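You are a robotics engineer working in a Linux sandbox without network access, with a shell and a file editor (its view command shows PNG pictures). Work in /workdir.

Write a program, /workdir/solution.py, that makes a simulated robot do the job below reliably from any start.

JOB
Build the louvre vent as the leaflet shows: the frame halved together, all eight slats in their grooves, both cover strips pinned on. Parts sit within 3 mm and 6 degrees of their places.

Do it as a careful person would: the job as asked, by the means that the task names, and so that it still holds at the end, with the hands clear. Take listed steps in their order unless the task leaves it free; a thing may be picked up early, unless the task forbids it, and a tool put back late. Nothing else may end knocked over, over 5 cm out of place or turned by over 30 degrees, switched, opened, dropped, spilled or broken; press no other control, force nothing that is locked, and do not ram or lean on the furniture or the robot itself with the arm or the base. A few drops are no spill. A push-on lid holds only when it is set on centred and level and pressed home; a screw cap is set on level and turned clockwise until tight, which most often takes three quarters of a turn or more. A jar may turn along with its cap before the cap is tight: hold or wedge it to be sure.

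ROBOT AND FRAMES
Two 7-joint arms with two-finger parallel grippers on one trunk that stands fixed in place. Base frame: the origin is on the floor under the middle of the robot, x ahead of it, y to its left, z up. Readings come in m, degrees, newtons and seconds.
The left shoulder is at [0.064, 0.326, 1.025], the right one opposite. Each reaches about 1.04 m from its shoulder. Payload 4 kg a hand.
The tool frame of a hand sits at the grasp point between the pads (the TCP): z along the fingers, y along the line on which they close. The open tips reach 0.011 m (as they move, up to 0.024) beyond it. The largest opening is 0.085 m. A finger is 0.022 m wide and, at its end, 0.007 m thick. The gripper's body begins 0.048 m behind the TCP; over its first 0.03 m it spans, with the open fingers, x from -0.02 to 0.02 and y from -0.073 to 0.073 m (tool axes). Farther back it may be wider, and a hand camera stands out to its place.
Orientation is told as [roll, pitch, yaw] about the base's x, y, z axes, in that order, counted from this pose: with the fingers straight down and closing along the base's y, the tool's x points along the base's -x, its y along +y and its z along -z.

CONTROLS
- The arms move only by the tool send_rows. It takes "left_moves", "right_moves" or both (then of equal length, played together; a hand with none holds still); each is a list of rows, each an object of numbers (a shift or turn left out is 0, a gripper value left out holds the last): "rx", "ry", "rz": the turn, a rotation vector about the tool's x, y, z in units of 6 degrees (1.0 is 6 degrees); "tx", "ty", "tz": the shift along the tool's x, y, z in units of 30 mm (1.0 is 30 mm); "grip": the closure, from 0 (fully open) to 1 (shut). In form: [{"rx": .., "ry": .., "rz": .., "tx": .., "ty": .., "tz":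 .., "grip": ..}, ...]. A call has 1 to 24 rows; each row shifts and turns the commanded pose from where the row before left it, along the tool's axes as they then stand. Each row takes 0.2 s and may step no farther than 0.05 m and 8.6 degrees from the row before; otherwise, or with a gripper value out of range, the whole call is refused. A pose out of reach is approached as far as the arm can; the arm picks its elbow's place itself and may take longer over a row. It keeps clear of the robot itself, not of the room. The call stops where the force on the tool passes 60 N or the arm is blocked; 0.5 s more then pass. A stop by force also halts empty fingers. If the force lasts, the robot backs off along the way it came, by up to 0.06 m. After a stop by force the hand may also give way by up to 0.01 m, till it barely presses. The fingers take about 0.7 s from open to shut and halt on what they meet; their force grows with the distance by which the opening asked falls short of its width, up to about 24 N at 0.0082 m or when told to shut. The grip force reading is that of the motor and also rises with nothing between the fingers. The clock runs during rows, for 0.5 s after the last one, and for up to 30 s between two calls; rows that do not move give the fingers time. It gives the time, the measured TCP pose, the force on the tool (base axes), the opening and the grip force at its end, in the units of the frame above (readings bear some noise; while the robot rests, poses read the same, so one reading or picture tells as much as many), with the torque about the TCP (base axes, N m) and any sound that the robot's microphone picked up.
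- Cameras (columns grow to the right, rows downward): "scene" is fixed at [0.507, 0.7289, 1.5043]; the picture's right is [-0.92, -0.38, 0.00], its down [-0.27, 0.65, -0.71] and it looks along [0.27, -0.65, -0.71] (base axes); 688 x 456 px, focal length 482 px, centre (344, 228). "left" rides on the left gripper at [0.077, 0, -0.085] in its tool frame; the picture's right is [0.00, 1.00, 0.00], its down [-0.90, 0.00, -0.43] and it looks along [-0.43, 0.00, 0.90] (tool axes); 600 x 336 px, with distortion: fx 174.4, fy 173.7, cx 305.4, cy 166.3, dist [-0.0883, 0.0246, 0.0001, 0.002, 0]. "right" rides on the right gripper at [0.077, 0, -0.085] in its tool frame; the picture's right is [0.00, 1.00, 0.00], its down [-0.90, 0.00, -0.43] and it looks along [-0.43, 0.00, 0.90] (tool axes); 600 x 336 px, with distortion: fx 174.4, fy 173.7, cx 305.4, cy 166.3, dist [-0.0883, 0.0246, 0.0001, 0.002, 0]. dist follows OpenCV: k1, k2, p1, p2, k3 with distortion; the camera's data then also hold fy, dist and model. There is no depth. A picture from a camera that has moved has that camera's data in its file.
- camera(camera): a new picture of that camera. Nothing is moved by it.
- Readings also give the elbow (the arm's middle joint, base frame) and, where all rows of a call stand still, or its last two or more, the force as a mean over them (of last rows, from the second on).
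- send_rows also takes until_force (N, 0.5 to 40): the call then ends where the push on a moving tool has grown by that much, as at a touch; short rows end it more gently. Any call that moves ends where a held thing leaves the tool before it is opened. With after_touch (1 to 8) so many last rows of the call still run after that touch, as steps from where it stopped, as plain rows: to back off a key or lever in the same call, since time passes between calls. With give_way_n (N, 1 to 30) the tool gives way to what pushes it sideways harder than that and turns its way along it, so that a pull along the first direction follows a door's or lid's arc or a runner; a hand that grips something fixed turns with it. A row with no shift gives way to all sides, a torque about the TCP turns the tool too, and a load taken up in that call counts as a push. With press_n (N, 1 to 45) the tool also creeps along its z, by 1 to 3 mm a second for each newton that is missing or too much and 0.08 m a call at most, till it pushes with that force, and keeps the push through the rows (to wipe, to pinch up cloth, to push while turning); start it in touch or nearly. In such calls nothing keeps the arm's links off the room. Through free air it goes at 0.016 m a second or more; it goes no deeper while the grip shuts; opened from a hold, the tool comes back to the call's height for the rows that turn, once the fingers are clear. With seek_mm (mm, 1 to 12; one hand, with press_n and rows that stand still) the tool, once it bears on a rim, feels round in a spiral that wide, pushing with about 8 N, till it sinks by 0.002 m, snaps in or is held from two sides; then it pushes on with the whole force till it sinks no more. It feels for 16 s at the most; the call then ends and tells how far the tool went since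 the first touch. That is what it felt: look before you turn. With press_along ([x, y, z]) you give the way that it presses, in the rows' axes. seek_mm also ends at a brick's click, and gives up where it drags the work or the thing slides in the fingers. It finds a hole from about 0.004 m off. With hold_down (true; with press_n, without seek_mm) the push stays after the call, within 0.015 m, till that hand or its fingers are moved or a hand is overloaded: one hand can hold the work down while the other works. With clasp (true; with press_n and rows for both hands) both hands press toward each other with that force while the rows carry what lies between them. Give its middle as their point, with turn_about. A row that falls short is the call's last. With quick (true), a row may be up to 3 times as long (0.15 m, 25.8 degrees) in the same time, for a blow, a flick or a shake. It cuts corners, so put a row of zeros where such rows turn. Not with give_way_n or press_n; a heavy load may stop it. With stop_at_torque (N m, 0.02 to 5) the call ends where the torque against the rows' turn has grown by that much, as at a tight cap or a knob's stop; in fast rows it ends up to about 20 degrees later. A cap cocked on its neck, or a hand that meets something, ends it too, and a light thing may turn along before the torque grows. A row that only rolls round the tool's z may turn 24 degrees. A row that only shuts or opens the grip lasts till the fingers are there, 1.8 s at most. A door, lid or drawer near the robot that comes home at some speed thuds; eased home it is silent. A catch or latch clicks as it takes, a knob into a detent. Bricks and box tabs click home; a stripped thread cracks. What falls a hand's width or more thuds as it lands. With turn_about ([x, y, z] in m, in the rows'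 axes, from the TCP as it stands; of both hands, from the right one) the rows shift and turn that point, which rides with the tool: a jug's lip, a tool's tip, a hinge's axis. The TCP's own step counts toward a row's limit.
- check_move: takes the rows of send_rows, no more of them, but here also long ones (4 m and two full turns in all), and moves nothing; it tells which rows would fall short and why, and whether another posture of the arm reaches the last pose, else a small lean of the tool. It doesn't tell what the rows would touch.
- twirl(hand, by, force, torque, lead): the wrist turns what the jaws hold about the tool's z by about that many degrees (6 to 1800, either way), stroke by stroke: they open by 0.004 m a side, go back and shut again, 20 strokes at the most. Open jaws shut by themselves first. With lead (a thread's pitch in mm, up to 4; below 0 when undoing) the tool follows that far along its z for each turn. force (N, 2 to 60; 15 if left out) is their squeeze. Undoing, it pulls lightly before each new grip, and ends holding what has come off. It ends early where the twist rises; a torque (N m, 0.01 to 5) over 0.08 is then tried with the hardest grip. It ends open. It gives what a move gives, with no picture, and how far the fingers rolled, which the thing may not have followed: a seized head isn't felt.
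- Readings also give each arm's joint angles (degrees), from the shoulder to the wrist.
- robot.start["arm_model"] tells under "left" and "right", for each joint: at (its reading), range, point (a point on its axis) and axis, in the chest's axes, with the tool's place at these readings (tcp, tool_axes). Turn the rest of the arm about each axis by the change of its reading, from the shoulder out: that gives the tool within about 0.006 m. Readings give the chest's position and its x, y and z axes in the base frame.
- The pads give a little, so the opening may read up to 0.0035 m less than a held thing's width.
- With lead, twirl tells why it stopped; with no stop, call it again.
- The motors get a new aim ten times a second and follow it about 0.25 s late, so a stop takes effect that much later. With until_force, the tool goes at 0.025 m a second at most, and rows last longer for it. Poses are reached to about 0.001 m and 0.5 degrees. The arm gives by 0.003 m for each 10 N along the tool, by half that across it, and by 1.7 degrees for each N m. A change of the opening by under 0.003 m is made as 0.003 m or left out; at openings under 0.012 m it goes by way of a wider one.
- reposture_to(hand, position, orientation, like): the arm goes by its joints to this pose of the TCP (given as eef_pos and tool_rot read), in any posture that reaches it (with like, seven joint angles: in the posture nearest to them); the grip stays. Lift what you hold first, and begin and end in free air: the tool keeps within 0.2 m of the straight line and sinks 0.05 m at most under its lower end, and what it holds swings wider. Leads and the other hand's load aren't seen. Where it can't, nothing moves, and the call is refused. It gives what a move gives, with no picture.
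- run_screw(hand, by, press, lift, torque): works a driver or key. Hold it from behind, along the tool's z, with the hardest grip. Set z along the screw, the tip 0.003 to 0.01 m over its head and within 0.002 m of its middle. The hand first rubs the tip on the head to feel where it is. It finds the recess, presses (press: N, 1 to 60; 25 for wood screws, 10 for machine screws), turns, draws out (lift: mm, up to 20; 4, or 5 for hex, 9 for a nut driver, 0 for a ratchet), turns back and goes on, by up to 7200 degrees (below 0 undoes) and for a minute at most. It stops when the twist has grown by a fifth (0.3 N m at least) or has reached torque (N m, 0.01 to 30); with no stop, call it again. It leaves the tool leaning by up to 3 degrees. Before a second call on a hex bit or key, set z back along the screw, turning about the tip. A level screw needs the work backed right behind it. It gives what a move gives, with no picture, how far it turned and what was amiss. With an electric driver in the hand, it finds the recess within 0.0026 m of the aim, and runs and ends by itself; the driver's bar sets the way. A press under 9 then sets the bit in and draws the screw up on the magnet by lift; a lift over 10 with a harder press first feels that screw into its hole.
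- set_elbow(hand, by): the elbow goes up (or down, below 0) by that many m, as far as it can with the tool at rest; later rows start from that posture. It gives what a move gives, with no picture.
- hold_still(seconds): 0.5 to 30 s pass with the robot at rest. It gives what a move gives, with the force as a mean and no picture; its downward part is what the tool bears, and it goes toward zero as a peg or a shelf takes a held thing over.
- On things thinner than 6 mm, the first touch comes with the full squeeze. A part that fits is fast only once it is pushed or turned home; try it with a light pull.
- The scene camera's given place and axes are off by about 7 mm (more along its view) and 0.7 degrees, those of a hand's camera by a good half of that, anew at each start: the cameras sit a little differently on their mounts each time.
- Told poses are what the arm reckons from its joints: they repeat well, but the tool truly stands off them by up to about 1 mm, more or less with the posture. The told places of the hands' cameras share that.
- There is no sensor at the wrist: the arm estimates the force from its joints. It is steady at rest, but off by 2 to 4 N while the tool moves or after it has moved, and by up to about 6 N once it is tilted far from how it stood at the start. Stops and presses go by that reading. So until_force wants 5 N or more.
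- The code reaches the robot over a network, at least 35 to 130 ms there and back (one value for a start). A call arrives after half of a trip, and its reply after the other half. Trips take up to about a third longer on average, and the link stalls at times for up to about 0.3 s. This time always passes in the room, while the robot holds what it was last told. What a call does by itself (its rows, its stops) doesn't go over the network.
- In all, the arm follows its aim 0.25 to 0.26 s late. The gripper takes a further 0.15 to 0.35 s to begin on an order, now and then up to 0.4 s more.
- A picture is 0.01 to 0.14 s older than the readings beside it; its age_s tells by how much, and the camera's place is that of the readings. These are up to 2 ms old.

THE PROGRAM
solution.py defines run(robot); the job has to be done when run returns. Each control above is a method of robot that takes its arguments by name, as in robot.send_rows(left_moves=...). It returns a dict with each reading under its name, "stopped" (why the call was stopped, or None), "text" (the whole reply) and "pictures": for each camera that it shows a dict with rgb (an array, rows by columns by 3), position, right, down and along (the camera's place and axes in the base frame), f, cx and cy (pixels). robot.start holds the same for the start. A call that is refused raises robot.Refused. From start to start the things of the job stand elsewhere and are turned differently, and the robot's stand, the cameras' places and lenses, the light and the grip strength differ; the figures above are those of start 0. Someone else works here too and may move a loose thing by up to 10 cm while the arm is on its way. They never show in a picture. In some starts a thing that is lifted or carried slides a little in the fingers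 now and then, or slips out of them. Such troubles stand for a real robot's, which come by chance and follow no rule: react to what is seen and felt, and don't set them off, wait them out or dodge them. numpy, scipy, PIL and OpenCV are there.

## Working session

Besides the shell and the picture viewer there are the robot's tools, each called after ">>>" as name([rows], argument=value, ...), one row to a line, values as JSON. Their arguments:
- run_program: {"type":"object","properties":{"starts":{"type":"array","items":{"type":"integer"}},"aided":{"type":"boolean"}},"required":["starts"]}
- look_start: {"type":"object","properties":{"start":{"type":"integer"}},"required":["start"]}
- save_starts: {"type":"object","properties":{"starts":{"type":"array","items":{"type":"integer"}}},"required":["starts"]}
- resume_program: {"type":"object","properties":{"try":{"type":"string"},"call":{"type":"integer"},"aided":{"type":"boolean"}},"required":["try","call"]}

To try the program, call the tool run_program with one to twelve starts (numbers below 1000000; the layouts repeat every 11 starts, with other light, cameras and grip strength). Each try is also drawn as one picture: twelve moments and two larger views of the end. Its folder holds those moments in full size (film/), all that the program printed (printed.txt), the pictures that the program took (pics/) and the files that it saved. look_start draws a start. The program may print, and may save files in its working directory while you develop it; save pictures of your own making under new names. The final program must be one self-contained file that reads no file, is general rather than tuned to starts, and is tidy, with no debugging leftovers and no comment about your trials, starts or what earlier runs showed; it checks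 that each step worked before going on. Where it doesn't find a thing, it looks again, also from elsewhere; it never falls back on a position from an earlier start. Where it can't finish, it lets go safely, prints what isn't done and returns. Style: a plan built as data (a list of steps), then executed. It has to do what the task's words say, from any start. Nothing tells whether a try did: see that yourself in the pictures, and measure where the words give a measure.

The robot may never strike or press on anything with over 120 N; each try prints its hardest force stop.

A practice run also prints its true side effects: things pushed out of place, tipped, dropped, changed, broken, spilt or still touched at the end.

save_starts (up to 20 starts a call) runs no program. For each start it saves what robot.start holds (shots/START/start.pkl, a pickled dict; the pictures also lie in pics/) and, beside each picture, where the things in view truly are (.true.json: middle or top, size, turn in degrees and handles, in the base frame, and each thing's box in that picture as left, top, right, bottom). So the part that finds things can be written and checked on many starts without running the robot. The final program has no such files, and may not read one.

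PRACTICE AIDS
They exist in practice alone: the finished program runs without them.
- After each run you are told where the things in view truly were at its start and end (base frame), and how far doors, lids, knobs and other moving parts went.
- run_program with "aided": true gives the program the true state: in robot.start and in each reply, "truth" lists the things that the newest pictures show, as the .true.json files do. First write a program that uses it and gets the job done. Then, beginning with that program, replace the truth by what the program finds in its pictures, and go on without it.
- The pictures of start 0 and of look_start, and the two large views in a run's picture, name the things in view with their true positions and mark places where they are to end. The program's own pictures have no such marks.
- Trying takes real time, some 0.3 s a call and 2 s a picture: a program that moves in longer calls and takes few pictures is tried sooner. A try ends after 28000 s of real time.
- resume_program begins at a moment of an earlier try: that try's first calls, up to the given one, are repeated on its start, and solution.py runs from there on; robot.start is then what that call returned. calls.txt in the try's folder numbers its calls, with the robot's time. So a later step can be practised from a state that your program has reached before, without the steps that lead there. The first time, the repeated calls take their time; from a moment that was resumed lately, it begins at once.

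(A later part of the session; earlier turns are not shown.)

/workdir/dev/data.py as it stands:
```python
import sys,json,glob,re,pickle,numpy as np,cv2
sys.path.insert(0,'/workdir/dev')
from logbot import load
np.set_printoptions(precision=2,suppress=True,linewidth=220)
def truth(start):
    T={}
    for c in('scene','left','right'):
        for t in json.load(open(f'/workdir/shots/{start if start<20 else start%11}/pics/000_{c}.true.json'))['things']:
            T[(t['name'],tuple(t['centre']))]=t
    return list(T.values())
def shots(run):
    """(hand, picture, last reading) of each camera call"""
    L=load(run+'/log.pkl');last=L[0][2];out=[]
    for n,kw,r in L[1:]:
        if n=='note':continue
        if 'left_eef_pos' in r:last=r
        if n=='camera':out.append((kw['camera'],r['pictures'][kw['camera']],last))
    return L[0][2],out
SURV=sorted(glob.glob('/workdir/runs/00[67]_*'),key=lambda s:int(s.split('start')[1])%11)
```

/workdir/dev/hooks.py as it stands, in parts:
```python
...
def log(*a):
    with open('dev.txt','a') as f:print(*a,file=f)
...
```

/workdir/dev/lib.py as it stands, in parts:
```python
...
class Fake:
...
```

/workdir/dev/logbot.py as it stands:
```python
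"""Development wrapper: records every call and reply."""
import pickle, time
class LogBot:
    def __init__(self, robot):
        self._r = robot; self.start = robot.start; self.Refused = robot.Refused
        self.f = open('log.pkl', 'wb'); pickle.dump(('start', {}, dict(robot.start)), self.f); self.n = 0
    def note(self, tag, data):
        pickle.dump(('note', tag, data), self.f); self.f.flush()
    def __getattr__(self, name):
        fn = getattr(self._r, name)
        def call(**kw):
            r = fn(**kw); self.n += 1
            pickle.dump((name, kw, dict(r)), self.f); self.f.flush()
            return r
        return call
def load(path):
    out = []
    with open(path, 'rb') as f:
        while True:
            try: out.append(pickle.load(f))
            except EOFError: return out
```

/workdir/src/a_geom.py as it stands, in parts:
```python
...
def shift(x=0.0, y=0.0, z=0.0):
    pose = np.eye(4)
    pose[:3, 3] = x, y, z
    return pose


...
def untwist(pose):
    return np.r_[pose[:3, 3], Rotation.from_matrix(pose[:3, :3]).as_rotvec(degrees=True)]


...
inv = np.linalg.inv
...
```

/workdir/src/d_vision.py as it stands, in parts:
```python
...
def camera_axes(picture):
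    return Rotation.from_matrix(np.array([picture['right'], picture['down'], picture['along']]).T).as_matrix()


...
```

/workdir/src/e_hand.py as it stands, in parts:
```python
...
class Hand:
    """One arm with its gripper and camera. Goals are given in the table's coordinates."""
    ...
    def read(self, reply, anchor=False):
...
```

```bash
cd /workdir; sed -n '/==== near/,$p' runs/011_start0/dev.txt | cut -c1-220; ls runs/011_start0/*.jpg runs/011_start0/*.pkl
```

```text
[48] ==== near
rel [ 0.3  -0.76  0.    0.    0.   -0.17]
[49]   move right [ 771.1 -228.5  840.7] err [ 0.01  0.42  0.17 -0.07  0.05 -0.01] F [ 0.   0.7 -1.2] w 29.5 st 584 
[50] look right warp [ 0.    0.13 -0.1  -0.02  0.    0.  ]
       end 1  [-0.32  0.21  0.   -0.    0.   -0.16] [[63, 82], [19, 22]] 
[51]   move right [ 770.9 -227.3  815.3] err [-0.06  1.19  0.19 -0.1   0.02 -0.18] F [-1.3  0.1 -1.1] w 29.5 st 581 
[52]   move right [ 770.2 -228.1  785. ] err [ 0.64  0.33  0.16 -0.09  0.12 -0.18] F [ 0.   0.9 -0.5] w 29.5 st 578 
[54]   move right [ 770.7 -228.4  845.9] err [-0.39  0.02 -0.46 -0.03  0.09 -0.08] F [-1.2  1.3 -2.2] w 19.9 st 586 
[55]   move right [639.8 182.7 839.5] err [-1.49  1.48 -1.62 -0.3  -0.08 -0.18] F [-0.6  0.3 -1.1] w 19.9 st 687 
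[56] look right warp [ 0.36  0.01 -0.11  0.13 -0.08 -0.05]
       near side  [ 0.03  0.03  0.   -0.    0.    0.  ] [[75, 75], [28, 35]] 
       far side  [-0.04 -0.01 -0.    0.   -0.   -0.  ] [[99, 103], [38, 57]] 
       end 1 HELD [ 0.28  0.28 -1.3  -0.38  0.22 -0.09] [[23, 32], [35, 53]] 
[57]   move right [637.9 179.3 828.9] err [ 1.71 -1.73  3.54  0.48  0.17  0.08] F [-0.5 -0.2 -2.6] w 19.9 st 685 
[58]   move right [638.3 180.5 807.5] err [-11.11  -0.29 -19.77   0.12  -0.33   0.16] F [-0.9  1.  -1.3] w 19.9 st 681 stopped in row 12 (right hand): the force on the tool changed by as much as was asked; the commanded 
[59]   move right [636.9 181.1 837.5] err [ 1.07 -0.03 -0.19 -0.03  0.47  0.26] F [-0.3  1.1 -3.3] w 19.9 st 686 
[60] look right warp [ 0.8  -1.15 -1.61  0.02 -0.08 -0.12]
       near side  [-0.17  0.03 -0.   -0.   -0.    0.01] [[76, 76], [34, 35]] 
       far side  [ 0.05  0.02  0.   -0.   -0.    0.01] [[86, 95], [39, 57]] 
       end 1 HELD [-0.79  0.21  0.44 -0.14  0.38  0.16] [[17, 32], [29, 53]] MISSED
[61]   move right [636.8 181.  833.4] err [ 0.18 -0.63 -0.56 -0.09  0.08 -0.31] F [ 0.1  1.  -2.6] w 19.9 st 684 
[62]   move right [638.5 181.3 803.3] err [ -9.72   0.03 -15.56  -0.05  -0.32  -0.22] F [-0.3  1.  -0.6] w 19.9 st 681 stopped in row 16 (right hand): the force on the tool changed by as much as was asked; the commanded 
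[63]   move right [636.8 181.9 838.6] err [ 0.17  0.25 -0.78 -0.01  0.28  0.22] F [-0.7  1.9 -2.4] w 19.9 st 686 
[64] look right warp [ 1.08 -2.14 -1.87  0.01  0.   -0.41]
       near side  [-0.2   0.12 -0.   -0.   -0.    0.06] [[73, 78], [27, 35]] 
       far side  [ 0.02 -0.05  0.   -0.    0.    0.01] [[89, 95], [38, 57]] 
       end 1 HELD [-1.53  0.16  0.44 -0.02  3.57  0.16] [[10, 25], [28, 52]] MISSED
[65]   move right [634.1 182.8 834.2] err [-0.92  0.26 -1.59 -0.09  0.29  0.46] F [-0.3  1.3 -1.8] w 19.9 st 684 
[66]   move right [633.7 183.3 787.2] err [-1.    1.   -2.68 -0.12 -0.21 -0.16] F [-1.7  0.9  0.7] w 19.9 st 679 
[68]   move right [634.2 183.6 836. ] err [-0.85  1.06 -1.4   0.03  0.29 -0.25] F [ 0.3  1.8 -2.4] w 30.4 st 686 
[68] ==== end1
[69]   move right [ 694.  -295.3  842.8] err [-0.48 -0.03 -0.33 -0.06  0.06 -0.18] F [-0.1  0.3 -1.8] w 30.4 st 498 
[70] look right warp [ 0.01  0.1  -0.07 -0.03  0.   -0.  ]
       end 2  [-0.08  0.53  0.   -0.   -0.   -0.15] [[73, 82], [22, 22]] 
[71]   move right [ 694.7 -295.7  817. ] err [-1.12  0.81 -1.2   0.07  0.03 -0.24] F [-0.6 -0.6 -1. ] w 30.4 st 495 
[72]   move right [ 694.1 -295.3  784.9] err [ 0.41  1.21  0.36  0.02  0.13 -0.15] F [ 0.  -0.2 -2.2] w 30.4 st 491 
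[74]   move right [ 693.5 -295.7  845.4] err [ 0.56  0.58 -0.48  0.14  0.2  -0.15] F [-0.8  1.7 -2.8] w 19.9 st 499 
[75]   move right [609.3 -97.  837.6] err [-0.36  0.01 -0.06 -0.09  0.03  0.01] F [-0.4  0.7 -2.8] w 19.9 st 482 
[76] look right warp [ 1.24  0.14 -0.63  0.18  0.4  -0.41]
       near side  [-0.    0.12  0.   -0.    0.    0.04] [[64, 72], [35, 35]] 
       far side  [-0.02 -0.04 -0.    0.   -0.    0.01] [[88, 92], [36, 51]] 
       end 2 HELD [ 0.42  0.2  -0.32 -0.27 -0.06 -0.18] [[20, 32], [32, 53]] 
[77]   move right [608.  -95.  832.1] err [ 0.16  0.12  0.11  0.15 -0.26  0.1 ] F [-0.1  1.3 -1.9] w 19.9 st 480 
[78]   move right [608.4 -94.9 806.6] err [-10.76   0.4  -19.57   0.05  -0.76   0.28] F [-0.9  0.1 -1.6] w 19.9 st 475 stopped in row 13 (right hand): the force on the tool changed by as much as was asked; the commanded 
[79]   move right [608.1 -95.  837. ] err [ 0.13  0.12  0.24 -0.24  0.94 -0.07] F [ 0.1  0.7 -3.3] w 19.9 st 485 
[80] look right warp [ 1.24  0.05 -0.41  0.15  0.48 -0.46]
       near side  [ 0.01  0.1   0.   -0.    0.    0.05] [[71, 80], [38, 38]] 
       far side  [-0.03 -0.02 -0.    0.   -0.   -0.  ] [[84, 86], [31, 48]] 
       end 2 HELD [-0.69 -0.05 -0.02  0.11  0.73 -0.1 ] [[15, 28], [36, 52]] MISSED
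[81]   move right [608.8 -94.5 832.7] err [ 0.38  0.45 -0.84  0.11  0.27 -0.21] F [-0.3  0.7 -1.3] w 19.9 st 483 
[82]   move right [609.8 -94.7 785.2] err [-0.86  0.4  -0.76  0.05 -0.33 -0.13] F [-0.5  0.2  0.8] w 19.9 st 476 
[84]   move right [609.5 -94.9 834.8] err [-0.31  0.11 -0.59  0.21  0.07 -0.21] F [ 0.2  0.8 -1.3] w 30.4 st 483 
[84] ==== end2
[85]   move right [646.9  23.  869.7] err [ 0.35  0.41  0.3   0.21  0.07 -0.16] F [-0.2  0.5  0.2] w 30.4 st 643 
[86] look right warp [-0.12 -0.1   0.08 -0.   -0.03 -0.02]
       near side  [-2.25  1.12  0.    0.   -0.    0.97] [[83, 83], [37, 43]] 
       far side  [-1.61  3.42  0.   -0.   -0.    0.92] [[83, 83], [42, 42]] 
       end 1  [-2.86  0.69 -0.    0.   -0.    0.55] [[71, 82], [22, 22]] 
       end 2  [ 0. -0.  0.  0.  0.  0.] [[0, 0], [0, 0]] MISSED
[87]   move right [ 480.2 -400.3 1019.6] err [-0.36 -0.06  0.38 -0.13  0.08  0.12] F [-0.1  0.8  1.4] w 30.4 st 523 
[87] ==== frame
rel [-0.69  0.06  0.01 -0.01  0.    0.04] [array([ 0.1 , -0.56,  0.02,  0.  , -0.  ,  0.02]), array([ 1.45, -1.96, -0.02,  0.  ,  0.  , -0.74])]
[88]   move left [715.8 250.  853.3] err [-0.12  0.04  0.56 -0.35 -0.1  -0.09] F [0.4 0.9 0.4] w 16.1 st 524 
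[89] look left warp [-0.    0.08 -0.06 -0.03 -0.   -0.  ]
       slat 1  [-0.03 -0.22  0.    0.   -0.   -0.06] [[31, 37], [6, 6]] 
[90]   move left [716.1 249.8 829.3] err [-0.8   0.07 -0.05 -0.28 -0.17 -0.15] F [ 0.5 -0.4  0.5] w 16.1 st 520 
[91]   move left [716.1 249.9 799. ] err [-0.64  0.17  0.21 -0.09 -0.07  0.21] F [0.  0.1 1.3] w 16.1 st 517 
[93]   move left [716.  249.8 854.5] err [-0.66  0.   -0.29 -0.07 -0.04  0.18] F [ 0.9 -1.1 -0.2] w 7.9 st 525 
[94]   move left [622.4  96.8 836.6] err [-1.08 -0.45 -0.88  0.05 -0.01  0.08] F [ 0.9 -0.4 -0.7] w 7.9 st 552 
runs/011_start0/fit0024.jpg
runs/011_start0/fit0030.jpg
runs/011_start0/fit0035.jpg
runs/011_start0/fit0037.jpg
runs/011_start0/fit0043.jpg
runs/011_start0/fit0048.jpg
runs/011_start0/fit0050.jpg
runs/011_start0/fit0056.jpg
runs/011_start0/fit0060.jpg
runs/011_start0/fit0064.jpg
runs/011_start0/fit0070.jpg
runs/011_start0/fit0076.jpg
runs/011_start0/fit0080.jpg
runs/011_start0/fit0086.jpg
runs/011_start0/fit0089.jpg
runs/011_start0/log.pkl
runs/011_start0/state0022.pkl
runs/011_start0/state0035.pkl
runs/011_start0/state0048.pkl
runs/011_start0/state0068.pkl
runs/011_start0/state0084.pkl
runs/011_start0/state0087.pkl
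```

```bash
cd /workdir; grep -v "^     " runs/009_start0/dev.txt | cut -c1-170 | head -40; cat > dev/t7.py <<'E'
from lib import *
import glob
P={'left':[],'right':[]}
for run in glob.glob('/workdir/runs/0[01][6781]_*'):
    L=load(run+'/log.pkl')
    for n,kw,r in L[1:]:
        if n=='send_rows' and not r['stopped']:
            h='left' if 'left_moves' in kw else 'right'
            P[h].append(np.r_[np.array(r[h+'_eef_pos'])*1000,r[h+'_tool_rot']])
for h in P:
    A=np.array(P[h]);print(h,len(A))
    for k in range(6):
        for per in((1,) if k<3 else(.5,)):
            z=np.exp(2j*np.pi*A[:,k]/per).mean();print('  ',k,per,'%.2f %.2f'%(abs(z),np.angle(z)/2/np.pi*per))
L=load('/workdir/runs/011_start0/log.pkl')
s=L[0][2];H=Hand(Fake(s),'right');p=s['pictures']['right'];c=shift(*1000*np.array(p['position']));c[:3,:3]=camera_axes(p);M=inv(H.pose)@c
for i,(n,kw,r) in enumerate(L[1:],1):
    if 'right_eef_pos' in r:H.read(r)
    if n=='camera' and kw['camera']=='right':
        p=r['pictures']['right'];c=shift(*1000*np.array(p['position']));c[:3,:3]=camera_axes(p);print(i,untwist(inv(H.pose)@c@inv(M)),p.get('age_s'),'right_eef_pos' in r)
print(r.keys(),p.keys(),p['position'])
E
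cd dev; python t7.py
```

```text
[57] look right warp [ 0.53  0.03 -0.33  0.16 -0.06 -0.03]
[58]   move right [637.3 182.2 832.5] err [ 0.32  0.1  -0.91 -0.06 -0.12 -0.29] F [-0.7 -0.6 -1.4] w 19.9 st 686 
[59]   move right [638.8 183.1 785.7] err [-1.59  1.2  -1.25 -0.02 -0.52 -0.02] F [-1.8  0.8  0.8] w 19.9 st 682 
TRIAL 0 0 spacing 159.56 [-0.62  0.17 47.7  -0.08 -0.12  0.28] -> [ 1.22  1.21  1.1   0.01 -0.52  0.03] [-1.8  0.8  0.8] None
[60]   move right [638.8 182.3 835.2] err [-0.89  0.35 -0.04 -0.02  0.08 -0.02] F [-0.7  0.7 -2.3] w 19.9 st 688 
[61] look right warp [ 0.14  0.09 -0.4   0.06 -0.07 -0.08]
[62]   move right [637.4 182.8 832.7] err [-0.54  0.58 -0.37 -0.11  0.18 -0.08] F [-0.9  0.8 -2.5] w 19.9 st 687 
[63]   move right [638.3 182.3 784.9] err [-1.51  0.27 -0.08 -0.11  0.08 -0.08] F [ 0.2  1.6 -1.4] w 19.9 st 683 
TRIAL 0 0 spacing 159.43 [ 0.16  0.68 47.5   0.06  0.18  0.12] -> [ 1.24  0.37 -0.26  0.06  0.08  0.12] [ 0.2  1.6 -1.4] None
[64]   move right [638.2 182.  837. ] err [-1.33 -0.14  0.01 -0.06  0.18  0.01] F [-0.6  0.8 -3.7] w 19.9 st 687 
[65] look right warp [ 0.02  0.54 -0.49 -0.01 -0.09 -0.07]
[66]   move right [639.8 181.8 832.9] err [-1.38 -0.04  0.47 -0.05  0.25  0.03] F [-1.2  0.7 -3.7] w 19.9 st 688 
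[67]   move right [639.1 182.  785.2] err [-0.88  0.18 -0.13 -0.05  0.25  0.03] F [-0.1  1.8  0.3] w 19.9 st 684 
TRIAL 1 0 spacing 159.52 [ 2.24  0.   47.11  0.06  0.25  0.  ] -> [ 1.52  0.22 -0.58  0.06  0.25  0.  ] [-0.1  1.8  0.3] None
[68]   move right [638.7 181.9 836.3] err [ 0.15 -0.07  1.   -0.05  0.05  0.03] F [-1.5  1.  -3.3] w 19.9 st 687 
[69] look right warp [-0.04  0.26 -0.23 -0.03 -0.08  0.  ]
[70]   move right [638.6 182.6 832. ] err [-0.38  0.02  0.21  0.04 -0.37 -0.01] F [-1.9  1.3 -2.3] w 19.9 st 687 
[71]   move right [639.7 183.1 802.1] err [ -9.67   0.75 -15.35  -0.06  -0.47  -0.01] F [-0.1  1.3 -0.9] w 19.9 st 684 stopped in row 12 (right hand): the force on the to
TRIAL 0 1 spacing 159.00 [ 0.71  0.98 47.16 -0.04 -0.37 -0.01] -> [ 1.82  1.71 17.31  0.04 -0.47  0.03] [-0.1  1.3 -0.9] stopped in row 12 (right hand): the force on the 
[72]   move right [637.9 182.5 836.9] err [ 1.46 -0.81 -0.91 -0.05  0.3   0.09] F [-1.4  1.  -3. ] w 19.9 st 687 
[73] look right warp [ 0.07 -0.13 -0.46  0.12 -0.04 -0.12]
[74]   move right [633.  181.9 830.5] err [ 1.45 -0.76  0.46  0.17  0.09 -0.01] F [-0.1  0.8 -2.1] w 19.9 st 685 
[75]   move right [637.4 182.  820. ] err [-19.82  -0.01 -30.74  -0.03  -0.41  -0.01] F [-1.2  0.5 -1.5] w 19.9 st 685 stopped in row 7 (right hand): the force on the too
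TRIAL -1 0 spacing 160.23 [-2.14 -0.91 45.87 -0.15  0.09 -0.07] -> [ 2.64 -0.16 35.62  0.02 -0.41  0.02] [-1.2  0.5 -1.5] stopped in row 7 (right hand): the force on the 
[76]   move right [636.7 181.9 836.4] err [ 0.63 -0.2  -0.35  0.05  0.1   0.09] F [-1.2 -0.1 -4.2] w 19.9 st 686 
[77] look right warp [ 0.06 -0.08 -0.4   0.14 -0.09 -0.19]
[78]   move right [632.9 181.9 831.6] err [ 0.02  0.03 -0.07  0.01  0.07 -0.12] F [-0.8  0.3 -3.3] w 19.9 st 685 
[79]   move right [633.7 182.2 820.4] err [-17.73   0.62 -32.32  -0.04  -0.33  -0.03] F [-0.4  0.6 -1.7] w 19.9 st 683 stopped in row 7 (right hand): the force on the too
TRIAL 0 -1 spacing 156.28 [-0.1  -0.97 47.03 -0.06  0.07  0.1 ] -> [ 1.   -0.51 36.02  0.02 -0.33  0.05] [-0.4  0.6 -1.7] stopped in row 7 (right hand): the force on the 
[80]   move right [633.1 181.9 836. ] err [ 0.71 -0.42  0.06  0.15  0.5  -0.09] F [-1.3  1.2 -2.7] w 19.9 st 687 
[81] look right warp [-0.05 -0.05 -0.23  0.06 -0.08 -0.2 ]
[82]   move right [631.5 183.3 831.4] err [ 0.69 -0.1  -0.13  0.16  0.15 -0.2 ] F [-0.1  0.6 -2.2] w 19.9 st 686 
[83]   move right [632.2 184.1 805.7] err [-10.21   0.97 -19.6   -0.2   -0.15   0.07] F [-1.2  0.7  0.7] w 19.9 st 682 stopped in row 11 (right hand): the force on the to
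TRIAL 0.6 0.6 spacing 153.50 [-0.18  0.37 46.73 -0.23  0.15  0.1 ] -> [ 0.68  1.64 21.17  0.21 -0.15  0.03] [-1.2  0.7  0.7] stopped in row 11 (right hand): the force on 
[84]   move right [632.1 183.4 835.6] err [ 0.48 -0.83  0.79 -0.05  0.3  -0.09] F [-0.1  0.7 -3.9] w 19.9 st 685 
[85] look right warp [ 0.12  0.1  -0.32  0.05 -0.08 -0.13]
left 71
   0 1 0.20 -0.15
   1 1 0.04 -0.17
   2 1 0.12 -0.45
   3 0.5 0.09 -0.21
   4 0.5 0.11 -0.12
   5 0.5 0.13 -0.12
right 152
   0 1 0.12 0.08
   1 1 0.07 -0.19
   2 1 0.06 0.22
   3 0.5 0.03 0.06
   4 0.5 0.11 0.23
   5 0.5 0.05 0.09
4 [ 0.08 -0.12 -0.05  0.02 -0.08 -0.01] 0.035 False
6 [ 0.86  0.04  0.27 -0.02 -0.02 -0.09] 0.039 False
8 [ 0.56 -1.17  0.54 -0.06 -0.04 -0.07] 0.016 False
10 [ 0.62 -0.97  0.08 -0.21 -0.03 -0.09] 0.027 False
12 [ 1.34 -0.38  0.41 -0.12 -0.07 -0.03] 0.038 False
24 [ 0.66 -0.41  0.35 -0.13 -0.15 -0.06] 0.046 False
30 [ 0.91 -0.21  0.24 -0.15 -0.08  0.  ] 0.039 False
35 [ 0.62 -0.06  0.54 -0.11 -0.16 -0.06] 0.03 False
37 [ 1.08 -0.06  0.25 -0.09 -0.08 -0.01] 0.031 False
43 [ 0.77 -0.64  0.02 -0.13 -0.11 -0.02] 0.046 False
48 [ 0.94 -0.1   0.1  -0.12 -0.06 -0.  ] 0.047 False
50 [ 0.48  0.17  0.29  0.05 -0.03 -0.1 ] 0.039 False
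56 [ 0.55 -0.4   0.01  0.1   0.12 -0.09] 0.031 False
60 [ 0.36  0.1   0.05  0.02 -0.03 -0.1 ] 0.02 False
64 [ 0.48 -0.06  0.13  0.   -0.04 -0.1 ] 0.042 False
70 [ 0.25 -0.13  0.18 -0.03  0.03 -0.11] 0.032 False
76 [ 0.36 -0.16  0.16 -0.02 -0.01 -0.05] 0.041 False
80 [ 0.26  0.19  0.14  0.06 -0.06 -0.09] 0.046 False
86 [ 0.73 -0.08  0.21 -0.08 -0.09 -0.08] 0.016 False
dict_keys(['stopped', 'text', 'taken', 'truth', 'pictures']) dict_keys(['position', 'right', 'down', 'along', 'f', 'cx', 'cy', 'fy', 'dist', 'model', 'age_s', 'rgb']) [0.65 0.07 0.97]
```

```bash
cd /workdir; cat > dev/t7.py <<'E'
from lib import *
import glob
for run in glob.glob('/workdir/runs/0[01][3891]_*'):
    if not glob.glob(run+'/log.pkl'):continue
    L=load(run+'/log.pkl');A=[]
    for n,kw,r in L[1:]:
        if n=='send_rows' and not r['stopped'] and 'right_moves' in kw:
            A.append(np.r_[np.array(r['right_eef_pos'])*1000,r['right_tool_rot']])
    A=np.array(A);print(run,len(A))
    for k in range(6):
        pers=np.linspace(.3,2.2,400);z=np.array([abs(np.exp(2j*np.pi*A[:,k]/per).mean()) for per in pers]);print('  ',k,'%.2f %.2f'%(pers[z.argmax()],z.max()))
E
cd dev; python t7.py; cd ..; tail -45 runs/003_start0/solution.py; head -70 runs/003_start0/printed.txt
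```

```text
/workdir/runs/008_start0 32
   0 1.62 0.43
   1 0.36 0.49
   2 0.84 0.46
   3 1.70 0.83
   4 0.67 0.61
   5 1.80 0.73
/workdir/runs/003_start0 66
   0 2.19 0.57
   1 0.49 0.56
   2 0.73 0.56
   3 2.06 0.97
   4 2.16 0.98
   5 2.05 0.92
/workdir/runs/009_start0 17
   0 0.48 0.47
   1 1.39 0.47
   2 0.46 0.40
   3 2.20 0.92
   4 2.20 0.72
   5 2.20 0.95
/workdir/runs/011_start0 54
   0 0.90 0.36
   1 2.18 0.46
   2 1.07 0.32
   3 2.18 0.79
   4 1.98 0.61
   5 2.11 0.52
    def pose(h):
        r = last[0]
        return np.array(r[h+'_eef_pos']), rot(r[h+'_tool_rot'])
    def show(h,tag):
        r=last[0]
        print(tag, r[h+'_eef_pos'], r[h+'_tool_rot'], r[h+'_contact_force'], r[h+'_width'], r[h+'_finger_force'], r[h+'_joint angles'],r['stopped'], r['time_s'], [l for l in r['text'].split('\n') if 'reach' in l])
    def go(h, p, rpy, grip=None):
        p0, Ra = pose(h); Rb = rot(rpy); p = np.array(p)
        rv = Rot.from_matrix(Ra.T @ Rb).as_rotvec()
        n = int(max(np.linalg.norm(p-p0)/0.04, np.degrees(np.linalg.norm(rv))/8))+1
        rows = []
        for i in range(n):
            R = Ra @ Rot.from_rotvec(rv*i/n).as_matrix()
            t = R.T @ (p-p0)/n/0.03; w = np.degrees(rv)/n/6
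            row = dict(tx=t[0], ty=t[1], tz=t[2], rx=w[0], ry=w[1], rz=w[2])
            if grip is not None: row['grip'] = grip
            rows.append({k: float(v) for k, v in row.items()})
        for i in range(0, n, 24):
            last[0] = robot.send_rows(**{h+'_moves': rows[i:i+24]})
        show(h,f'go {p} {rpy}')
    def rows(h,rs,**kw):
        last[0]=robot.send_rows(**{h+'_moves':rs},**kw); show(h,str(rs[0]))
    def shot(h):
        last[0]=robot.hold_still(seconds=0.5); show(h,'   still')
        r = robot.camera(camera=h); p=r['pictures'][h]
        t,R=pose(h)
        print('      cam',R.T@(p['position']-t),R.T@p['right'],R.T@p['along'])
    h='right'
    go(h,[0.62,-0.1,0.87],[0,0,0]); shot(h)
    for i in range(3): rows(h,[{'tx':0.0}])
    for i in range(3): go(h,[0.62,-0.1,0.87],[0,0,0])
    for i in range(8): rows(h,[{'ty':0.2/30}])
    for i in range(8): rows(h,[{'ty':-0.2/30}])
    for i in range(5): rows(h,[{'tx':0.5/30}])
    for i in range(5): rows(h,[{'tx':-0.5/30}])
    for i in range(5): rows(h,[{'rz':0.1/6}])
    for i in range(5): rows(h,[{'rz':-0.1/6}])
    for g in (0.25,0.5,0.6,0.7,0.8,0.85,0.9,1.0,0.8,0.0): rows(h,[{'grip':g}])
    for p,r in [([0.62,-0.1,0.84],[0,0,45]),([0.62,-0.1,0.84],[0,0,90]),([0.62,-0.1,0.84],[0,0,-45]),([0.62,-0.1,0.84],[0,0,-90]),([0.66,-0.03,0.84],[0,0,-90]),([0.62,0.05,0.84],[0,0,-90]),([0.62,0.05,0.84],[25,0,-90]),([0.62,-0.25,0.84],[0,0,0]),([0.58,-0.25,0.82],[0,-30,0]),([0.7,-0.05,0.80],[0,-35,0]),([0.7,-0.2,0.85],[0,0,0])]:
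        go(h,p,r); shot(h)
    rows(h,[{'grip':1.0}]); shot(h)
    go(h,[0.5,-0.3,1.0],[0,0,0])
    h='left'
    for p,r in [([0.62,0.1,0.84],[0,0,0]),([0.62,0.1,0.84],[0,0,45]),([0.62,0.1,0.84],[0,0,90]),([0.62,0.1,0.84],[0,0,-45]),([0.62,0.1,0.84],[0,0,-90]),([0.62,0.3,0.84],[0,0,-90]),([0.70,0.2,0.80],[0,-30,-90]),([0.70,0.25,0.84],[0,0,-90]),([0.6,0.3,0.84],[0,0,0]),([0.66,0.35,0.82],[0,-40,0]),([0.66,0.26,0.82],[0,-40,0]),([0.7,0.05,0.80],[0,-35,0])]:
        go(h,p,r); shot(h)
go [ 0.62 -0.1   0.87] [0, 0, 0] [0.62, -0.1005, 0.8707] [0.0, 0.0, 0.0] [-1.2, 0.5, -1.6] 0.0852 0.0 [10.9, 51.3, -25.0, 63.6, 20.6, 69.1, 145.1] None 2.7 []
   still [0.62, -0.1005, 0.8707] [0.0, 0.0, 0.0] [-1.0, 0.6, -1.7] 0.0852 0.1 [10.9, 51.3, -25.0, 63.6, 20.6, 69.2, 145.1] None 3.8 []
      cam [ 0.0765  0.0008 -0.0839] [-0.0019  1.      0.0017] [-0.4302 -0.0024  0.9028]
{'tx': 0.0} [0.62, -0.1005, 0.8707] [0.0, 0.0, 0.0] [-1.1, 0.6, -1.6] 0.0852 0.0 [10.9, 51.3, -25.0, 63.6, 20.6, 69.2, 145.1] None 5.3 []
{'tx': 0.0} [0.62, -0.1005, 0.8707] [0.0, 0.0, 0.0] [-1.3, 0.7, -1.6] 0.0852 0.2 [10.9, 51.3, -25.0, 63.6, 20.6, 69.2, 145.1] None 6.1 []
{'tx': 0.0} [0.62, -0.1005, 0.8707] [0.0, 0.0, 0.0] [-1.1, 0.4, -1.6] 0.0852 0.2 [10.9, 51.3, -25.0, 63.6, 20.6, 69.2, 145.1] None 6.8 []
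go [ 0.62 -0.1   0.87] [0, 0, 0] [0.62, -0.0991, 0.8695] [0.0, 0.0, 0.0] [-1.5, 0.4, -1.3] 0.0852 0.2 [11.1, 51.5, -24.9, 63.5, 20.7, 69.1, 145.1] None 7.6 []
go [ 0.62 -0.1   0.87] [0, 0, 0] [0.6206, -0.1, 0.8692] [0.0, 0.0, 0.0] [-1.6, 0.4, -1.2] 0.0852 0.1 [11.0, 51.5, -25.0, 63.5, 20.7, 69.1, 145.1] None 8.3 []
go [ 0.62 -0.1   0.87] [0, 0, 0] [0.6197, -0.1006, 0.8706] [0.0, 0.0, 0.0] [-1.3, 1.0, -1.7] 0.0852 0.1 [10.9, 51.2, -25.0, 63.8, 20.7, 69.1, 145.1] None 9.1 []
{'ty': 0.006666666666666667} [0.6197, -0.1006, 0.8704] [0.0, 0.0, 0.0] [-1.3, 0.9, -1.6] 0.0852 0.0 [10.9, 51.3, -25.0, 63.7, 20.7, 69.1, 145.1] None 9.8 []
{'ty': 0.006666666666666667} [0.6197, -0.1006, 0.8704] [0.0, 0.0, 0.0] [-1.4, 0.9, -1.6] 0.0852 0.1 [10.9, 51.3, -25.0, 63.7, 20.7, 69.1, 145.1] None 10.6 []
{'ty': 0.006666666666666667} [0.6197, -0.1005, 0.8704] [0.0, 0.0, 0.0] [-1.3, 0.9, -1.7] 0.0852 0.1 [10.9, 51.3, -25.0, 63.7, 20.7, 69.1, 145.1] None 11.3 []
{'ty': 0.006666666666666667} [0.6197, -0.1006, 0.8704] [0.0, 0.0, 0.0] [-1.1, 0.7, -1.6] 0.0852 0.1 [10.9, 51.3, -25.0, 63.7, 20.7, 69.1, 145.1] None 12.1 []
{'ty': 0.006666666666666667} [0.6194, -0.0994, 0.8704] [0.0, 0.0, 0.0] [-0.9, 0.6, -1.2] 0.0852 0.1 [11.0, 51.3, -25.0, 63.7, 20.7, 69.1, 145.0] None 12.8 []
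{'ty': 0.006666666666666667} [0.6194, -0.0995, 0.8705] [0.0, 0.0, 0.0] [-1.1, 0.7, -1.2] 0.0852 0.1 [11.0, 51.3, -25.0, 63.7, 20.6, 69.1, 145.0] None 13.6 []
{'ty': 0.006666666666666667} [0.6194, -0.0995, 0.8705] [0.0, 0.0, 0.0] [-1.0, 0.8, -1.1] 0.0852 0.1 [11.0, 51.3, -25.0, 63.7, 20.7, 69.1, 145.0] None 14.3 []
{'ty': 0.006666666666666667} [0.6204, -0.099, 0.8705] [0.0, 0.0, 0.0] [-1.1, 0.8, -1.4] 0.0852 0.1 [11.1, 51.4, -25.0, 63.4, 20.7, 69.2, 145.1] None 15.1 []
{'ty': -0.006666666666666667} [0.6203, -0.0991, 0.8704] [0.0, 0.0, 0.0] [-1.1, 0.7, -1.4] 0.0852 0.1 [11.1, 51.4, -25.0, 63.4, 20.7, 69.2, 145.1] None 15.8 []
{'ty': -0.006666666666666667} [0.6203, -0.0991, 0.8705] [0.0, 0.0, 0.0] [-1.0, 0.9, -1.2] 0.0852 0.1 [11.1, 51.4, -25.0, 63.4, 20.7, 69.2, 145.1] None 16.6 []
{'ty': -0.006666666666666667} [0.6203, -0.0991, 0.8705] [0.0, 0.0, 0.0] [-1.2, 0.8, -1.3] 0.0852 0.1 [11.1, 51.4, -25.0, 63.4, 20.7, 69.2, 145.1] None 17.3 []
{'ty': -0.006666666666666667} [0.6195, -0.0995, 0.8706] [0.0, 0.0, 0.0] [-0.7, 1.1, -1.2] 0.0852 0.1 [11.0, 51.3, -25.0, 63.8, 20.7, 69.1, 145.0] None 18.1 []
{'ty': -0.006666666666666667} [0.6196, -0.0994, 0.8707] [0.0, 0.0, 0.0] [-0.8, 1.1, -1.2] 0.0852 0.0 [11.0, 51.3, -25.0, 63.7, 20.7, 69.1, 145.0] None 18.8 []
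{'ty': -0.006666666666666667} [0.6197, -0.1004, 0.8707] [0.0, 0.0, 0.0] [-1.0, 1.2, -1.2] 0.0852 0.1 [10.9, 51.3, -25.0, 63.7, 20.7, 69.1, 145.1] None 19.6 []
{'ty': -0.006666666666666667} [0.6197, -0.1003, 0.8707] [0.0, 0.0, 0.0] [-1.1, 1.3, -1.1] 0.0852 0.0 [10.9, 51.3, -25.0, 63.7, 20.7, 69.1, 145.1] None 20.3 []
{'ty': -0.006666666666666667} [0.6197, -0.1003, 0.8707] [0.0, 0.0, 0.0] [-1.1, 1.3, -1.2] 0.0852 0.1 [10.9, 51.3, -25.0, 63.7, 20.7, 69.1, 145.1] None 21.1 []
{'tx': 0.016666666666666666} [0.6197, -0.1003, 0.8707] [0.0, 0.0, 0.0] [-1.0, 1.3, -1.3] 0.0852 0.0 [10.9, 51.3, -25.0, 63.7, 20.7, 69.1, 145.1] None 21.8 []
{'tx': 0.016666666666666666} [0.6188, -0.101, 0.8706] [0.0, 0.0, 0.0] [-1.4, 1.2, -0.8] 0.0852 0.1 [10.9, 51.1, -25.0, 64.0, 20.7, 68.9, 145.1] None 22.5 []
{'tx': 0.016666666666666666} [0.6189, -0.1009, 0.8707] [0.0, 0.0, 0.0] [-1.5, 1.1, -0.8] 0.0852 0.1 [10.9, 51.1, -25.0, 64.0, 20.7, 69.0, 145.1] None 23.3 []
{'tx': 0.016666666666666666} [0.6173, -0.1, 0.8704] [0.0, 0.0, 0.0] [-1.0, 0.8, -0.9] 0.0852 0.1 [10.9, 51.0, -25.0, 64.3, 20.7, 68.8, 144.9] None 24.0 []
{'tx': 0.016666666666666666} [0.6174, -0.1001, 0.8705] [0.0, 0.0, 0.0] [-1.0, 0.8, -1.0] 0.0852 0.1 [10.9, 51.0, -25.0, 64.3, 20.7, 68.8, 144.9] None 24.8 []
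{'tx': -0.016666666666666666} [0.6173, -0.1001, 0.8704] [0.0, 0.0, 0.0] [-1.0, 0.9, -1.0] 0.0852 0.0 [10.9, 51.0, -25.0, 64.3, 20.6, 68.8, 144.9] None 25.5 []
{'tx': -0.016666666666666666} [0.6187, -0.101, 0.8708] [0.0, 0.0, -0.1] [-1.0, 0.8, -1.1] 0.0852 0.1 [10.9, 51.1, -25.0, 64.0, 20.7, 69.0, 145.0] None 26.3 []
{'tx': -0.016666666666666666} [0.6182, -0.1005, 0.871] [0.0, 0.0, 0.0] [-1.3, 1.1, -1.3] 0.0852 0.0 [10.9, 51.1, -25.0, 64.1, 20.7, 69.0, 145.0] None 27.0 []
{'tx': -0.016666666666666666} [0.6198, -0.1011, 0.8713] [0.0, 0.0, 0.0] [-1.7, 1.5, -1.1] 0.0852 0.0 [10.9, 51.2, -25.0, 63.8, 20.7, 69.1, 145.1] None 27.8 []
{'tx': -0.016666666666666666} [0.6196, -0.101, 0.8711] [0.0, 0.0, 0.0] [-1.7, 1.6, -1.3] 0.0852 0.1 [10.9, 51.2, -25.0, 63.8, 20.7, 69.1, 145.1] None 28.5 []
{'rz': 0.016666666666666666} [0.6196, -0.101, 0.8712] [0.0, 0.0, 0.0] [-1.8, 1.7, -1.2] 0.0852 0.1 [10.9, 51.2, -25.0, 63.8, 20.7, 69.1, 145.1] None 29.3 []
{'rz': 0.016666666666666666} [0.6196, -0.101, 0.8712] [0.0, 0.0, 0.0] [-1.7, 1.6, -1.3] 0.0852 0.1 [10.9, 51.2, -25.0, 63.8, 20.7, 69.1, 145.1] None 30.0 []
{'rz': 0.016666666666666666} [0.6196, -0.101, 0.8711] [0.0, 0.0, 0.0] [-1.8, 1.6, -1.2] 0.0852 0.0 [10.9, 51.2, -25.0, 63.8, 20.7, 69.1, 145.1] None 30.8 []
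{'rz': 0.016666666666666666} [0.6196, -0.1009, 0.8711] [0.0, 0.0, -0.5] [-2.0, 1.4, -0.8] 0.0852 0.0 [10.9, 51.2, -24.9, 63.8, 20.6, 69.1, 144.7] None 31.5 []
{'rz': 0.016666666666666666} [0.6196, -0.101, 0.8712] [0.0, 0.0, -0.5] [-1.9, 1.4, -0.9] 0.0852 0.0 [10.9, 51.2, -24.9, 63.8, 20.6, 69.1, 144.7] None 32.3 []
{'rz': -0.016666666666666666} [0.6196, -0.101, 0.8712] [0.0, 0.0, -0.5] [-1.9, 1.4, -0.9] 0.0852 0.0 [10.9, 51.2, -24.9, 63.8, 20.6, 69.1, 144.7] None 33.0 []
{'rz': -0.016666666666666666} [0.6196, -0.101, 0.8712] [0.0, 0.0, -0.5] [-2.0, 1.4, -0.8] 0.0852 0.0 [10.9, 51.2, -24.9, 63.8, 20.6, 69.1, 144.7] None 33.8 []
{'rz': -0.016666666666666666} [0.6197, -0.1011, 0.8713] [0.0, 0.0, 0.0] [-1.3, 1.4, -0.7] 0.0852 0.1 [10.9, 51.2, -25.0, 63.8, 20.7, 69.1, 145.1] None 34.5 []
{'rz': -0.016666666666666666} [0.6196, -0.101, 0.8711] [0.0, 0.0, 0.0] [-1.3, 1.5, -0.8] 0.0852 0.2 [10.9, 51.2, -25.0, 63.8, 20.7, 69.1, 145.1] None 35.3 []
{'rz': -0.016666666666666666} [0.6196, -0.101, 0.8712] [0.0, 0.0, 0.0] [-1.3, 1.6, -0.8] 0.0852 0.2 [10.9, 51.2, -25.0, 63.8, 20.7, 69.1, 145.1] None 36.0 []
{'grip': 0.25} [0.6196, -0.101, 0.8712] [0.0, 0.0, 0.0] [-1.5, 1.6, -0.8] 0.064 0.1 [10.9, 51.2, -25.0, 63.8, 20.7, 69.1, 145.1] None 37.2 []
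{'grip': 0.5} [0.6196, -0.101, 0.8712] [0.0, 0.0, 0.0] [-1.4, 1.6, -0.8] 0.042 0.0 [10.9, 51.2, -25.0, 63.8, 20.7, 69.1, 145.1] None 38.3 []
{'grip': 0.6} [0.6196, -0.101, 0.8712] [0.0, 0.0, 0.0] [-1.4, 1.7, -0.9] 0.034 0.0 [10.9, 51.2, -25.0, 63.8, 20.7, 69.1, 145.1] None 39.3 []
{'grip': 0.7} [0.6196, -0.101, 0.8712] [0.0, 0.0, 0.0] [-1.4, 1.6, -0.9] 0.0252 0.1 [10.9, 51.2, -25.0, 63.8, 20.7, 69.1, 145.1] None 40.4 []
{'grip': 0.8} [0.6196, -0.101, 0.8712] [0.0, 0.0, 0.0] [-1.3, 1.7, -0.7] 0.0173 0.0 [10.9, 51.2, -25.0, 63.8, 20.7, 69.1, 145.1] None 41.6 []
{'grip': 0.85} [0.6196, -0.101, 0.8712] [0.0, 0.0, 0.0] [-1.4, 1.6, -0.7] 0.0132 0.1 [10.9, 51.2, -25.0, 63.8, 20.7, 69.1, 145.1] None 42.5 []
{'grip': 0.9} [0.6196, -0.101, 0.8712] [0.0, 0.0, 0.0] [-1.5, 1.6, -0.8] 0.0084 0.0 [10.9, 51.2, -25.0, 63.8, 20.7, 69.1, 145.1] None 43.7 []
{'grip': 1.0} [0.6196, -0.101, 0.8712] [0.0, 0.0, 0.0] [-1.4, 1.6, -0.7] 0.0 17.9 [10.9, 51.2, -25.0, 63.8, 20.7, 69.1, 145.1] None 44.8 []
{'grip': 0.8} [0.6196, -0.101, 0.8712] [0.0, 0.0, 0.0] [-1.4, 1.6, -0.7] 0.0168 0.0 [10.9, 51.2, -25.0, 63.8, 20.7, 69.1, 145.1] None 46.0 []
{'grip': 0.0} [0.6196, -0.101, 0.8712] [0.0, 0.0, 0.0] [-1.3, 1.7, -0.7] 0.0848 0.0 [10.9, 51.2, -25.0, 63.8, 20.7, 69.1, 145.1] None 47.5 []
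go [ 0.62 -0.1   0.84] [0, 0, 45] [0.6202, -0.0997, 0.84] [0.1, 0.1, 44.9] [-1.8, 1.6, -0.6] 0.0848 0.1 [0.6, 61.5, -53.3, 64.7, 47.0, 74.4, 175.4] None 49.4 []
   still [0.6202, -0.0999, 0.8398] [0.0, 0.2, 44.9] [-1.8, 1.5, -0.8] 0.0848 0.0 [0.7, 61.4, -53.1, 64.7, 46.9, 74.4, 175.4] None 50.4 []
      cam [ 0.0759  0.0004 -0.0839] [-0.0014  1.0001  0.0006] [-0.4298 -0.0012  0.9029]
go [ 0.62 -0.1   0.84] [0, 0, 90] [0.6201, -0.1, 0.84] [-0.1, -0.1, 57.1] [-0.7, 1.6, 0.0] 0.0848 0.0 [-3.8, 83.7, -100.4, 65.0, 88.7, 102.0, 175.1] None 51.9 ['right hand out of reach, approached as far as the arm can: row 2 (row 2: joint 7 at its end (1 is at the shoulder); short by 0.0 m and 3.0 degrees)']
   still [0.6202, -0.1, 0.8394] [-0.2, 0.0, 57.1] [-0.6, 1.7, 0.4] 0.0848 0.1 [-3.7, 83.6, -100.2, 64.9, 88.7, 102.0, 175.2] None 52.9 []
      cam [ 0.0759  0.     -0.0842] [-0.0017  1.      0.0004] [-0.4284 -0.0011  0.9035]
go [ 0.62 -0.1   0.84] [0, 0, -45] [0.6204, -0.0996, 0.84] [0.0, 0.1, -45.2] [-0.3, 1.0, -0.3] 0.0848 0.0 [-4.3, 79.9, -93.0, 64.6, 82.0, 97.0, 73.8] None 56.1 []
   still [0.6203, -0.0996, 0.8398] [0.0, 0.2, -45.0] [-0.4, 1.2, -0.3] 0.0848 0.1 [-4.3, 79.9, -93.0, 64.6, 82.0, 97.0, 74.0] None 57.2 []
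      cam [ 0.0772  0.0005 -0.0839] [-0.0006  1.      0.0016] [-0.4316 -0.0018  0.902 ]
go [ 0.62 -0.1   0.84] [0, 0, -90] [0.6197, -0.1003, 0.8399] [-0.2, 0.1, -89.9] [-1.3, 1.0, -0.9] 0.0848 0.0 [-4.4, 79.0, -91.3, 64.6, 80.3, 95.9, 29.3] None 59.0 []
   still [0.6196, -0.1003, 0.8396] [-0.3, 0.1, -89.8] [-1.2, 1.0, -0.9] 0.0848 0.0 [-4.4, 79.0, -91.2, 64.6, 80.3, 95.9, 29.4] None 60.1 []
      cam [ 0.0776  0.0005 -0.084 ] [-0.0021  1.     -0.0007] [-0.4324 -0.0002  0.9017]
go [ 0.66 -0.03  0.84] [0, 0, -90] [0.66, -0.0299, 0.84] [0.2, -0.2, -90.0] [-1.0, 0.0, -1.1] 0.0848 0.0 [9.2, 79.7, -88.9, 42.8, 82.5, 96.8, 37.7] None 61.3 []
   still [0.6599, -0.0303, 0.8403] [0.4, -0.1, -90.0] [-1.3, 0.1, -0.5] 0.0848 0.1 [8.9, 79.7, -89.0, 43.3, 82.6, 96.6, 37.5] None 62.3 []
      cam [ 0.078   0.0008 -0.0839] [-0.0007  1.     -0.0002] [-0.432   0.      0.9019]
```

```bash
cd /workdir; cat > dev/t8.py <<'E'
from lib import *
run=sorted(glob.glob(f'/workdir/runs/{sys.argv[1]}*'))[-1];h=sys.argv[2];a,b=int(sys.argv[3]),int(sys.argv[4]);off=int(sys.argv[5]) if len(sys.argv)>5 else 0
L=load(run+'/log.pkl')
for i,(n,kw,r) in enumerate(L[1:],1+off):
    if a<=i<=b and 'time_s' in r:print(i,n,len(kw.get(h+'_moves',[])),r['time_s'],r[h+'_joint angles'],r[h+'_elbow'],r[h+'_moment'],[l for l in r['text'].split('\n') if 'reach' in l or 'sound' in l or 'heard' in l])
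print(L[b-off][2]['text'])
E
cd dev; python t8.py 011 right 49 68;  python t8.py 011 left 88 94 | head -6
```

```text
49 send_rows 15 90.6 [1.1, 51.9, -20.0, 74.9, 43.5, 34.2, 132.3] [0.39, -0.329, 1.286] [0.0, -0.1, -0.02] []
51 send_rows 1 91.5 [2.1, 53.7, -18.1, 75.8, 44.9, 31.2, 130.1] [0.3978, -0.3231, 1.2749] [0.18, -0.36, 0.0] []
52 send_rows 1 93.3 [3.2, 56.1, -15.9, 76.7, 46.6, 27.8, 127.6] [0.408, -0.316, 1.261] [-0.07, 0.08, 0.02] []
53 send_rows 1 94.5 [3.1, 56.0, -15.9, 76.7, 46.5, 27.9, 127.6] [0.408, -0.317, 1.261] [0.05, -0.03, 0.09] []
54 send_rows 3 95.6 [0.7, 51.6, -20.9, 74.6, 43.5, 35.2, 132.6] [0.3881, -0.332, 1.2881] [-0.09, -0.31, -0.21] []
55 send_rows 17 99.6 [45.6, 66.0, -15.9, 41.3, 42.9, 62.8, 107.6] [0.3329, -0.0601, 1.197] [0.13, -0.05, 0.02] []
57 send_rows 1 101.2 [45.6, 66.5, -15.6, 42.1, 43.0, 62.2, 106.6] [0.334, -0.0591, 1.1941] [0.12, -0.22, -0.05] []
58 send_rows 15 104.2 [45.8, 67.6, -14.7, 43.8, 43.7, 59.3, 104.5] [0.335, -0.0559, 1.1868] [-0.07, -0.14, -0.25] []
59 send_rows 4 105.6 [45.4, 65.8, -16.0, 42.0, 42.4, 62.6, 107.1] [0.3329, -0.0608, 1.1991] [-0.15, -0.11, -0.03] []
61 send_rows 1 106.6 [45.6, 65.8, -15.6, 43.0, 42.9, 61.5, 106.7] [0.3319, -0.061, 1.199] [-0.06, -0.11, -0.08] []
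62 send_rows 17 110.2 [45.8, 67.8, -14.5, 44.2, 43.7, 58.5, 104.7] [0.335, -0.0549, 1.1861] [-0.02, -0.1, -0.07] []
63 send_rows 4 111.6 [45.6, 65.6, -15.6, 42.1, 42.4, 62.4, 107.0] [0.332, -0.0601, 1.1998] [-0.13, -0.14, -0.19] []
65 send_rows 1 113.2 [45.9, 65.8, -15.4, 42.6, 42.5, 62.0, 106.4] [0.331, -0.059, 1.199] [-0.08, 0.01, -0.01] []
66 send_rows 17 117.2 [46.3, 68.7, -13.9, 45.0, 43.9, 57.2, 103.5] [0.3349, -0.0509, 1.1791] [0.0, -0.41, -0.14] []
67 send_rows 1 118.3 [46.2, 69.1, -14.2, 44.2, 43.6, 57.8, 104.2] [0.3358, -0.051, 1.1761] [-0.04, -0.22, -0.18] []
68 send_rows 2 119.4 [46.0, 65.9, -15.4, 42.0, 42.3, 62.5, 107.4] [0.3299, -0.0581, 1.1984] [-0.01, -0.04, -0.12] []
time_s: 119.4
left_eef_pos: [0.4805, 0.3602, 1.0198]
left_tool_rot: [0.0, -0.1, 20.0]
left_contact_force: [-0.2, -1.0, 0.2]
left_moment: [0.06, 0.03, 0.03]
left_width: 0.0
left_finger_force: 20.1
left_joint angles: [-26.1, 19.7, -30.2, 90.5, 10.3, 72.5, 154.2]
left_elbow: [0.182, 0.3959, 1.422]
right_eef_pos: [0.6342, 0.1836, 0.836]
right_tool_rot: [-0.1, -27.8, -5.3]
right_contact_force: [0.3, 1.8, -2.4]
right_moment: [-0.01, -0.04, -0.12]
right_width: 0.0304
right_finger_force: 0.1
right_joint angles: [46.0, 65.9, -15.4, 42.0, 42.3, 62.5, 107.4]
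right_elbow: [0.3299, -0.0581, 1.1984]
right joints allow a turn about the tool's z of: [310.0, -70.0]
chest position: [-0.0001, 0.0001, 1.0249]
chest axes: [[1.0, 0.0, 0.0], [0.0, 1.0, 0.0], [0.0, 0.0, 1.0]]
88 send_rows 9 153.3 [-6.3, 44.4, -22.0, 89.5, 38.7, 23.9, 149.2] [0.3511, 0.3679, 1.327] [-0.14, -0.24, -0.03] []
90 send_rows 1 154.1 [-4.8, 46.3, -19.4, 90.5, 40.4, 20.4, 147.0] [0.3609, 0.3611, 1.3171] [0.0, -0.12, 0.01] []
91 send_rows 1 155.9 [-3.2, 48.9, -16.4, 91.3, 42.2, 16.4, 145.1] [0.375, 0.353, 1.3029] [-0.02, 0.0, -0.04] []
92 send_rows 1 157.0 [-3.2, 48.9, -16.4, 91.3, 42.2, 16.4, 145.0] [0.375, 0.353, 1.3029] [-0.01, 0.03, -0.04] []
93 send_rows 4 158.5 [-6.4, 44.3, -22.0, 89.4, 37.7, 23.9, 150.6] [0.3502, 0.3689, 1.3271] [0.08, 0.05, -0.01] []
94 send_rows 8 160.7 [45.4, 51.9, 4.4, 83.6, 52.6, 53.9, 115.5] [0.2971, 0.098, 1.2841] [-0.12, -0.06, 0.09] []
```

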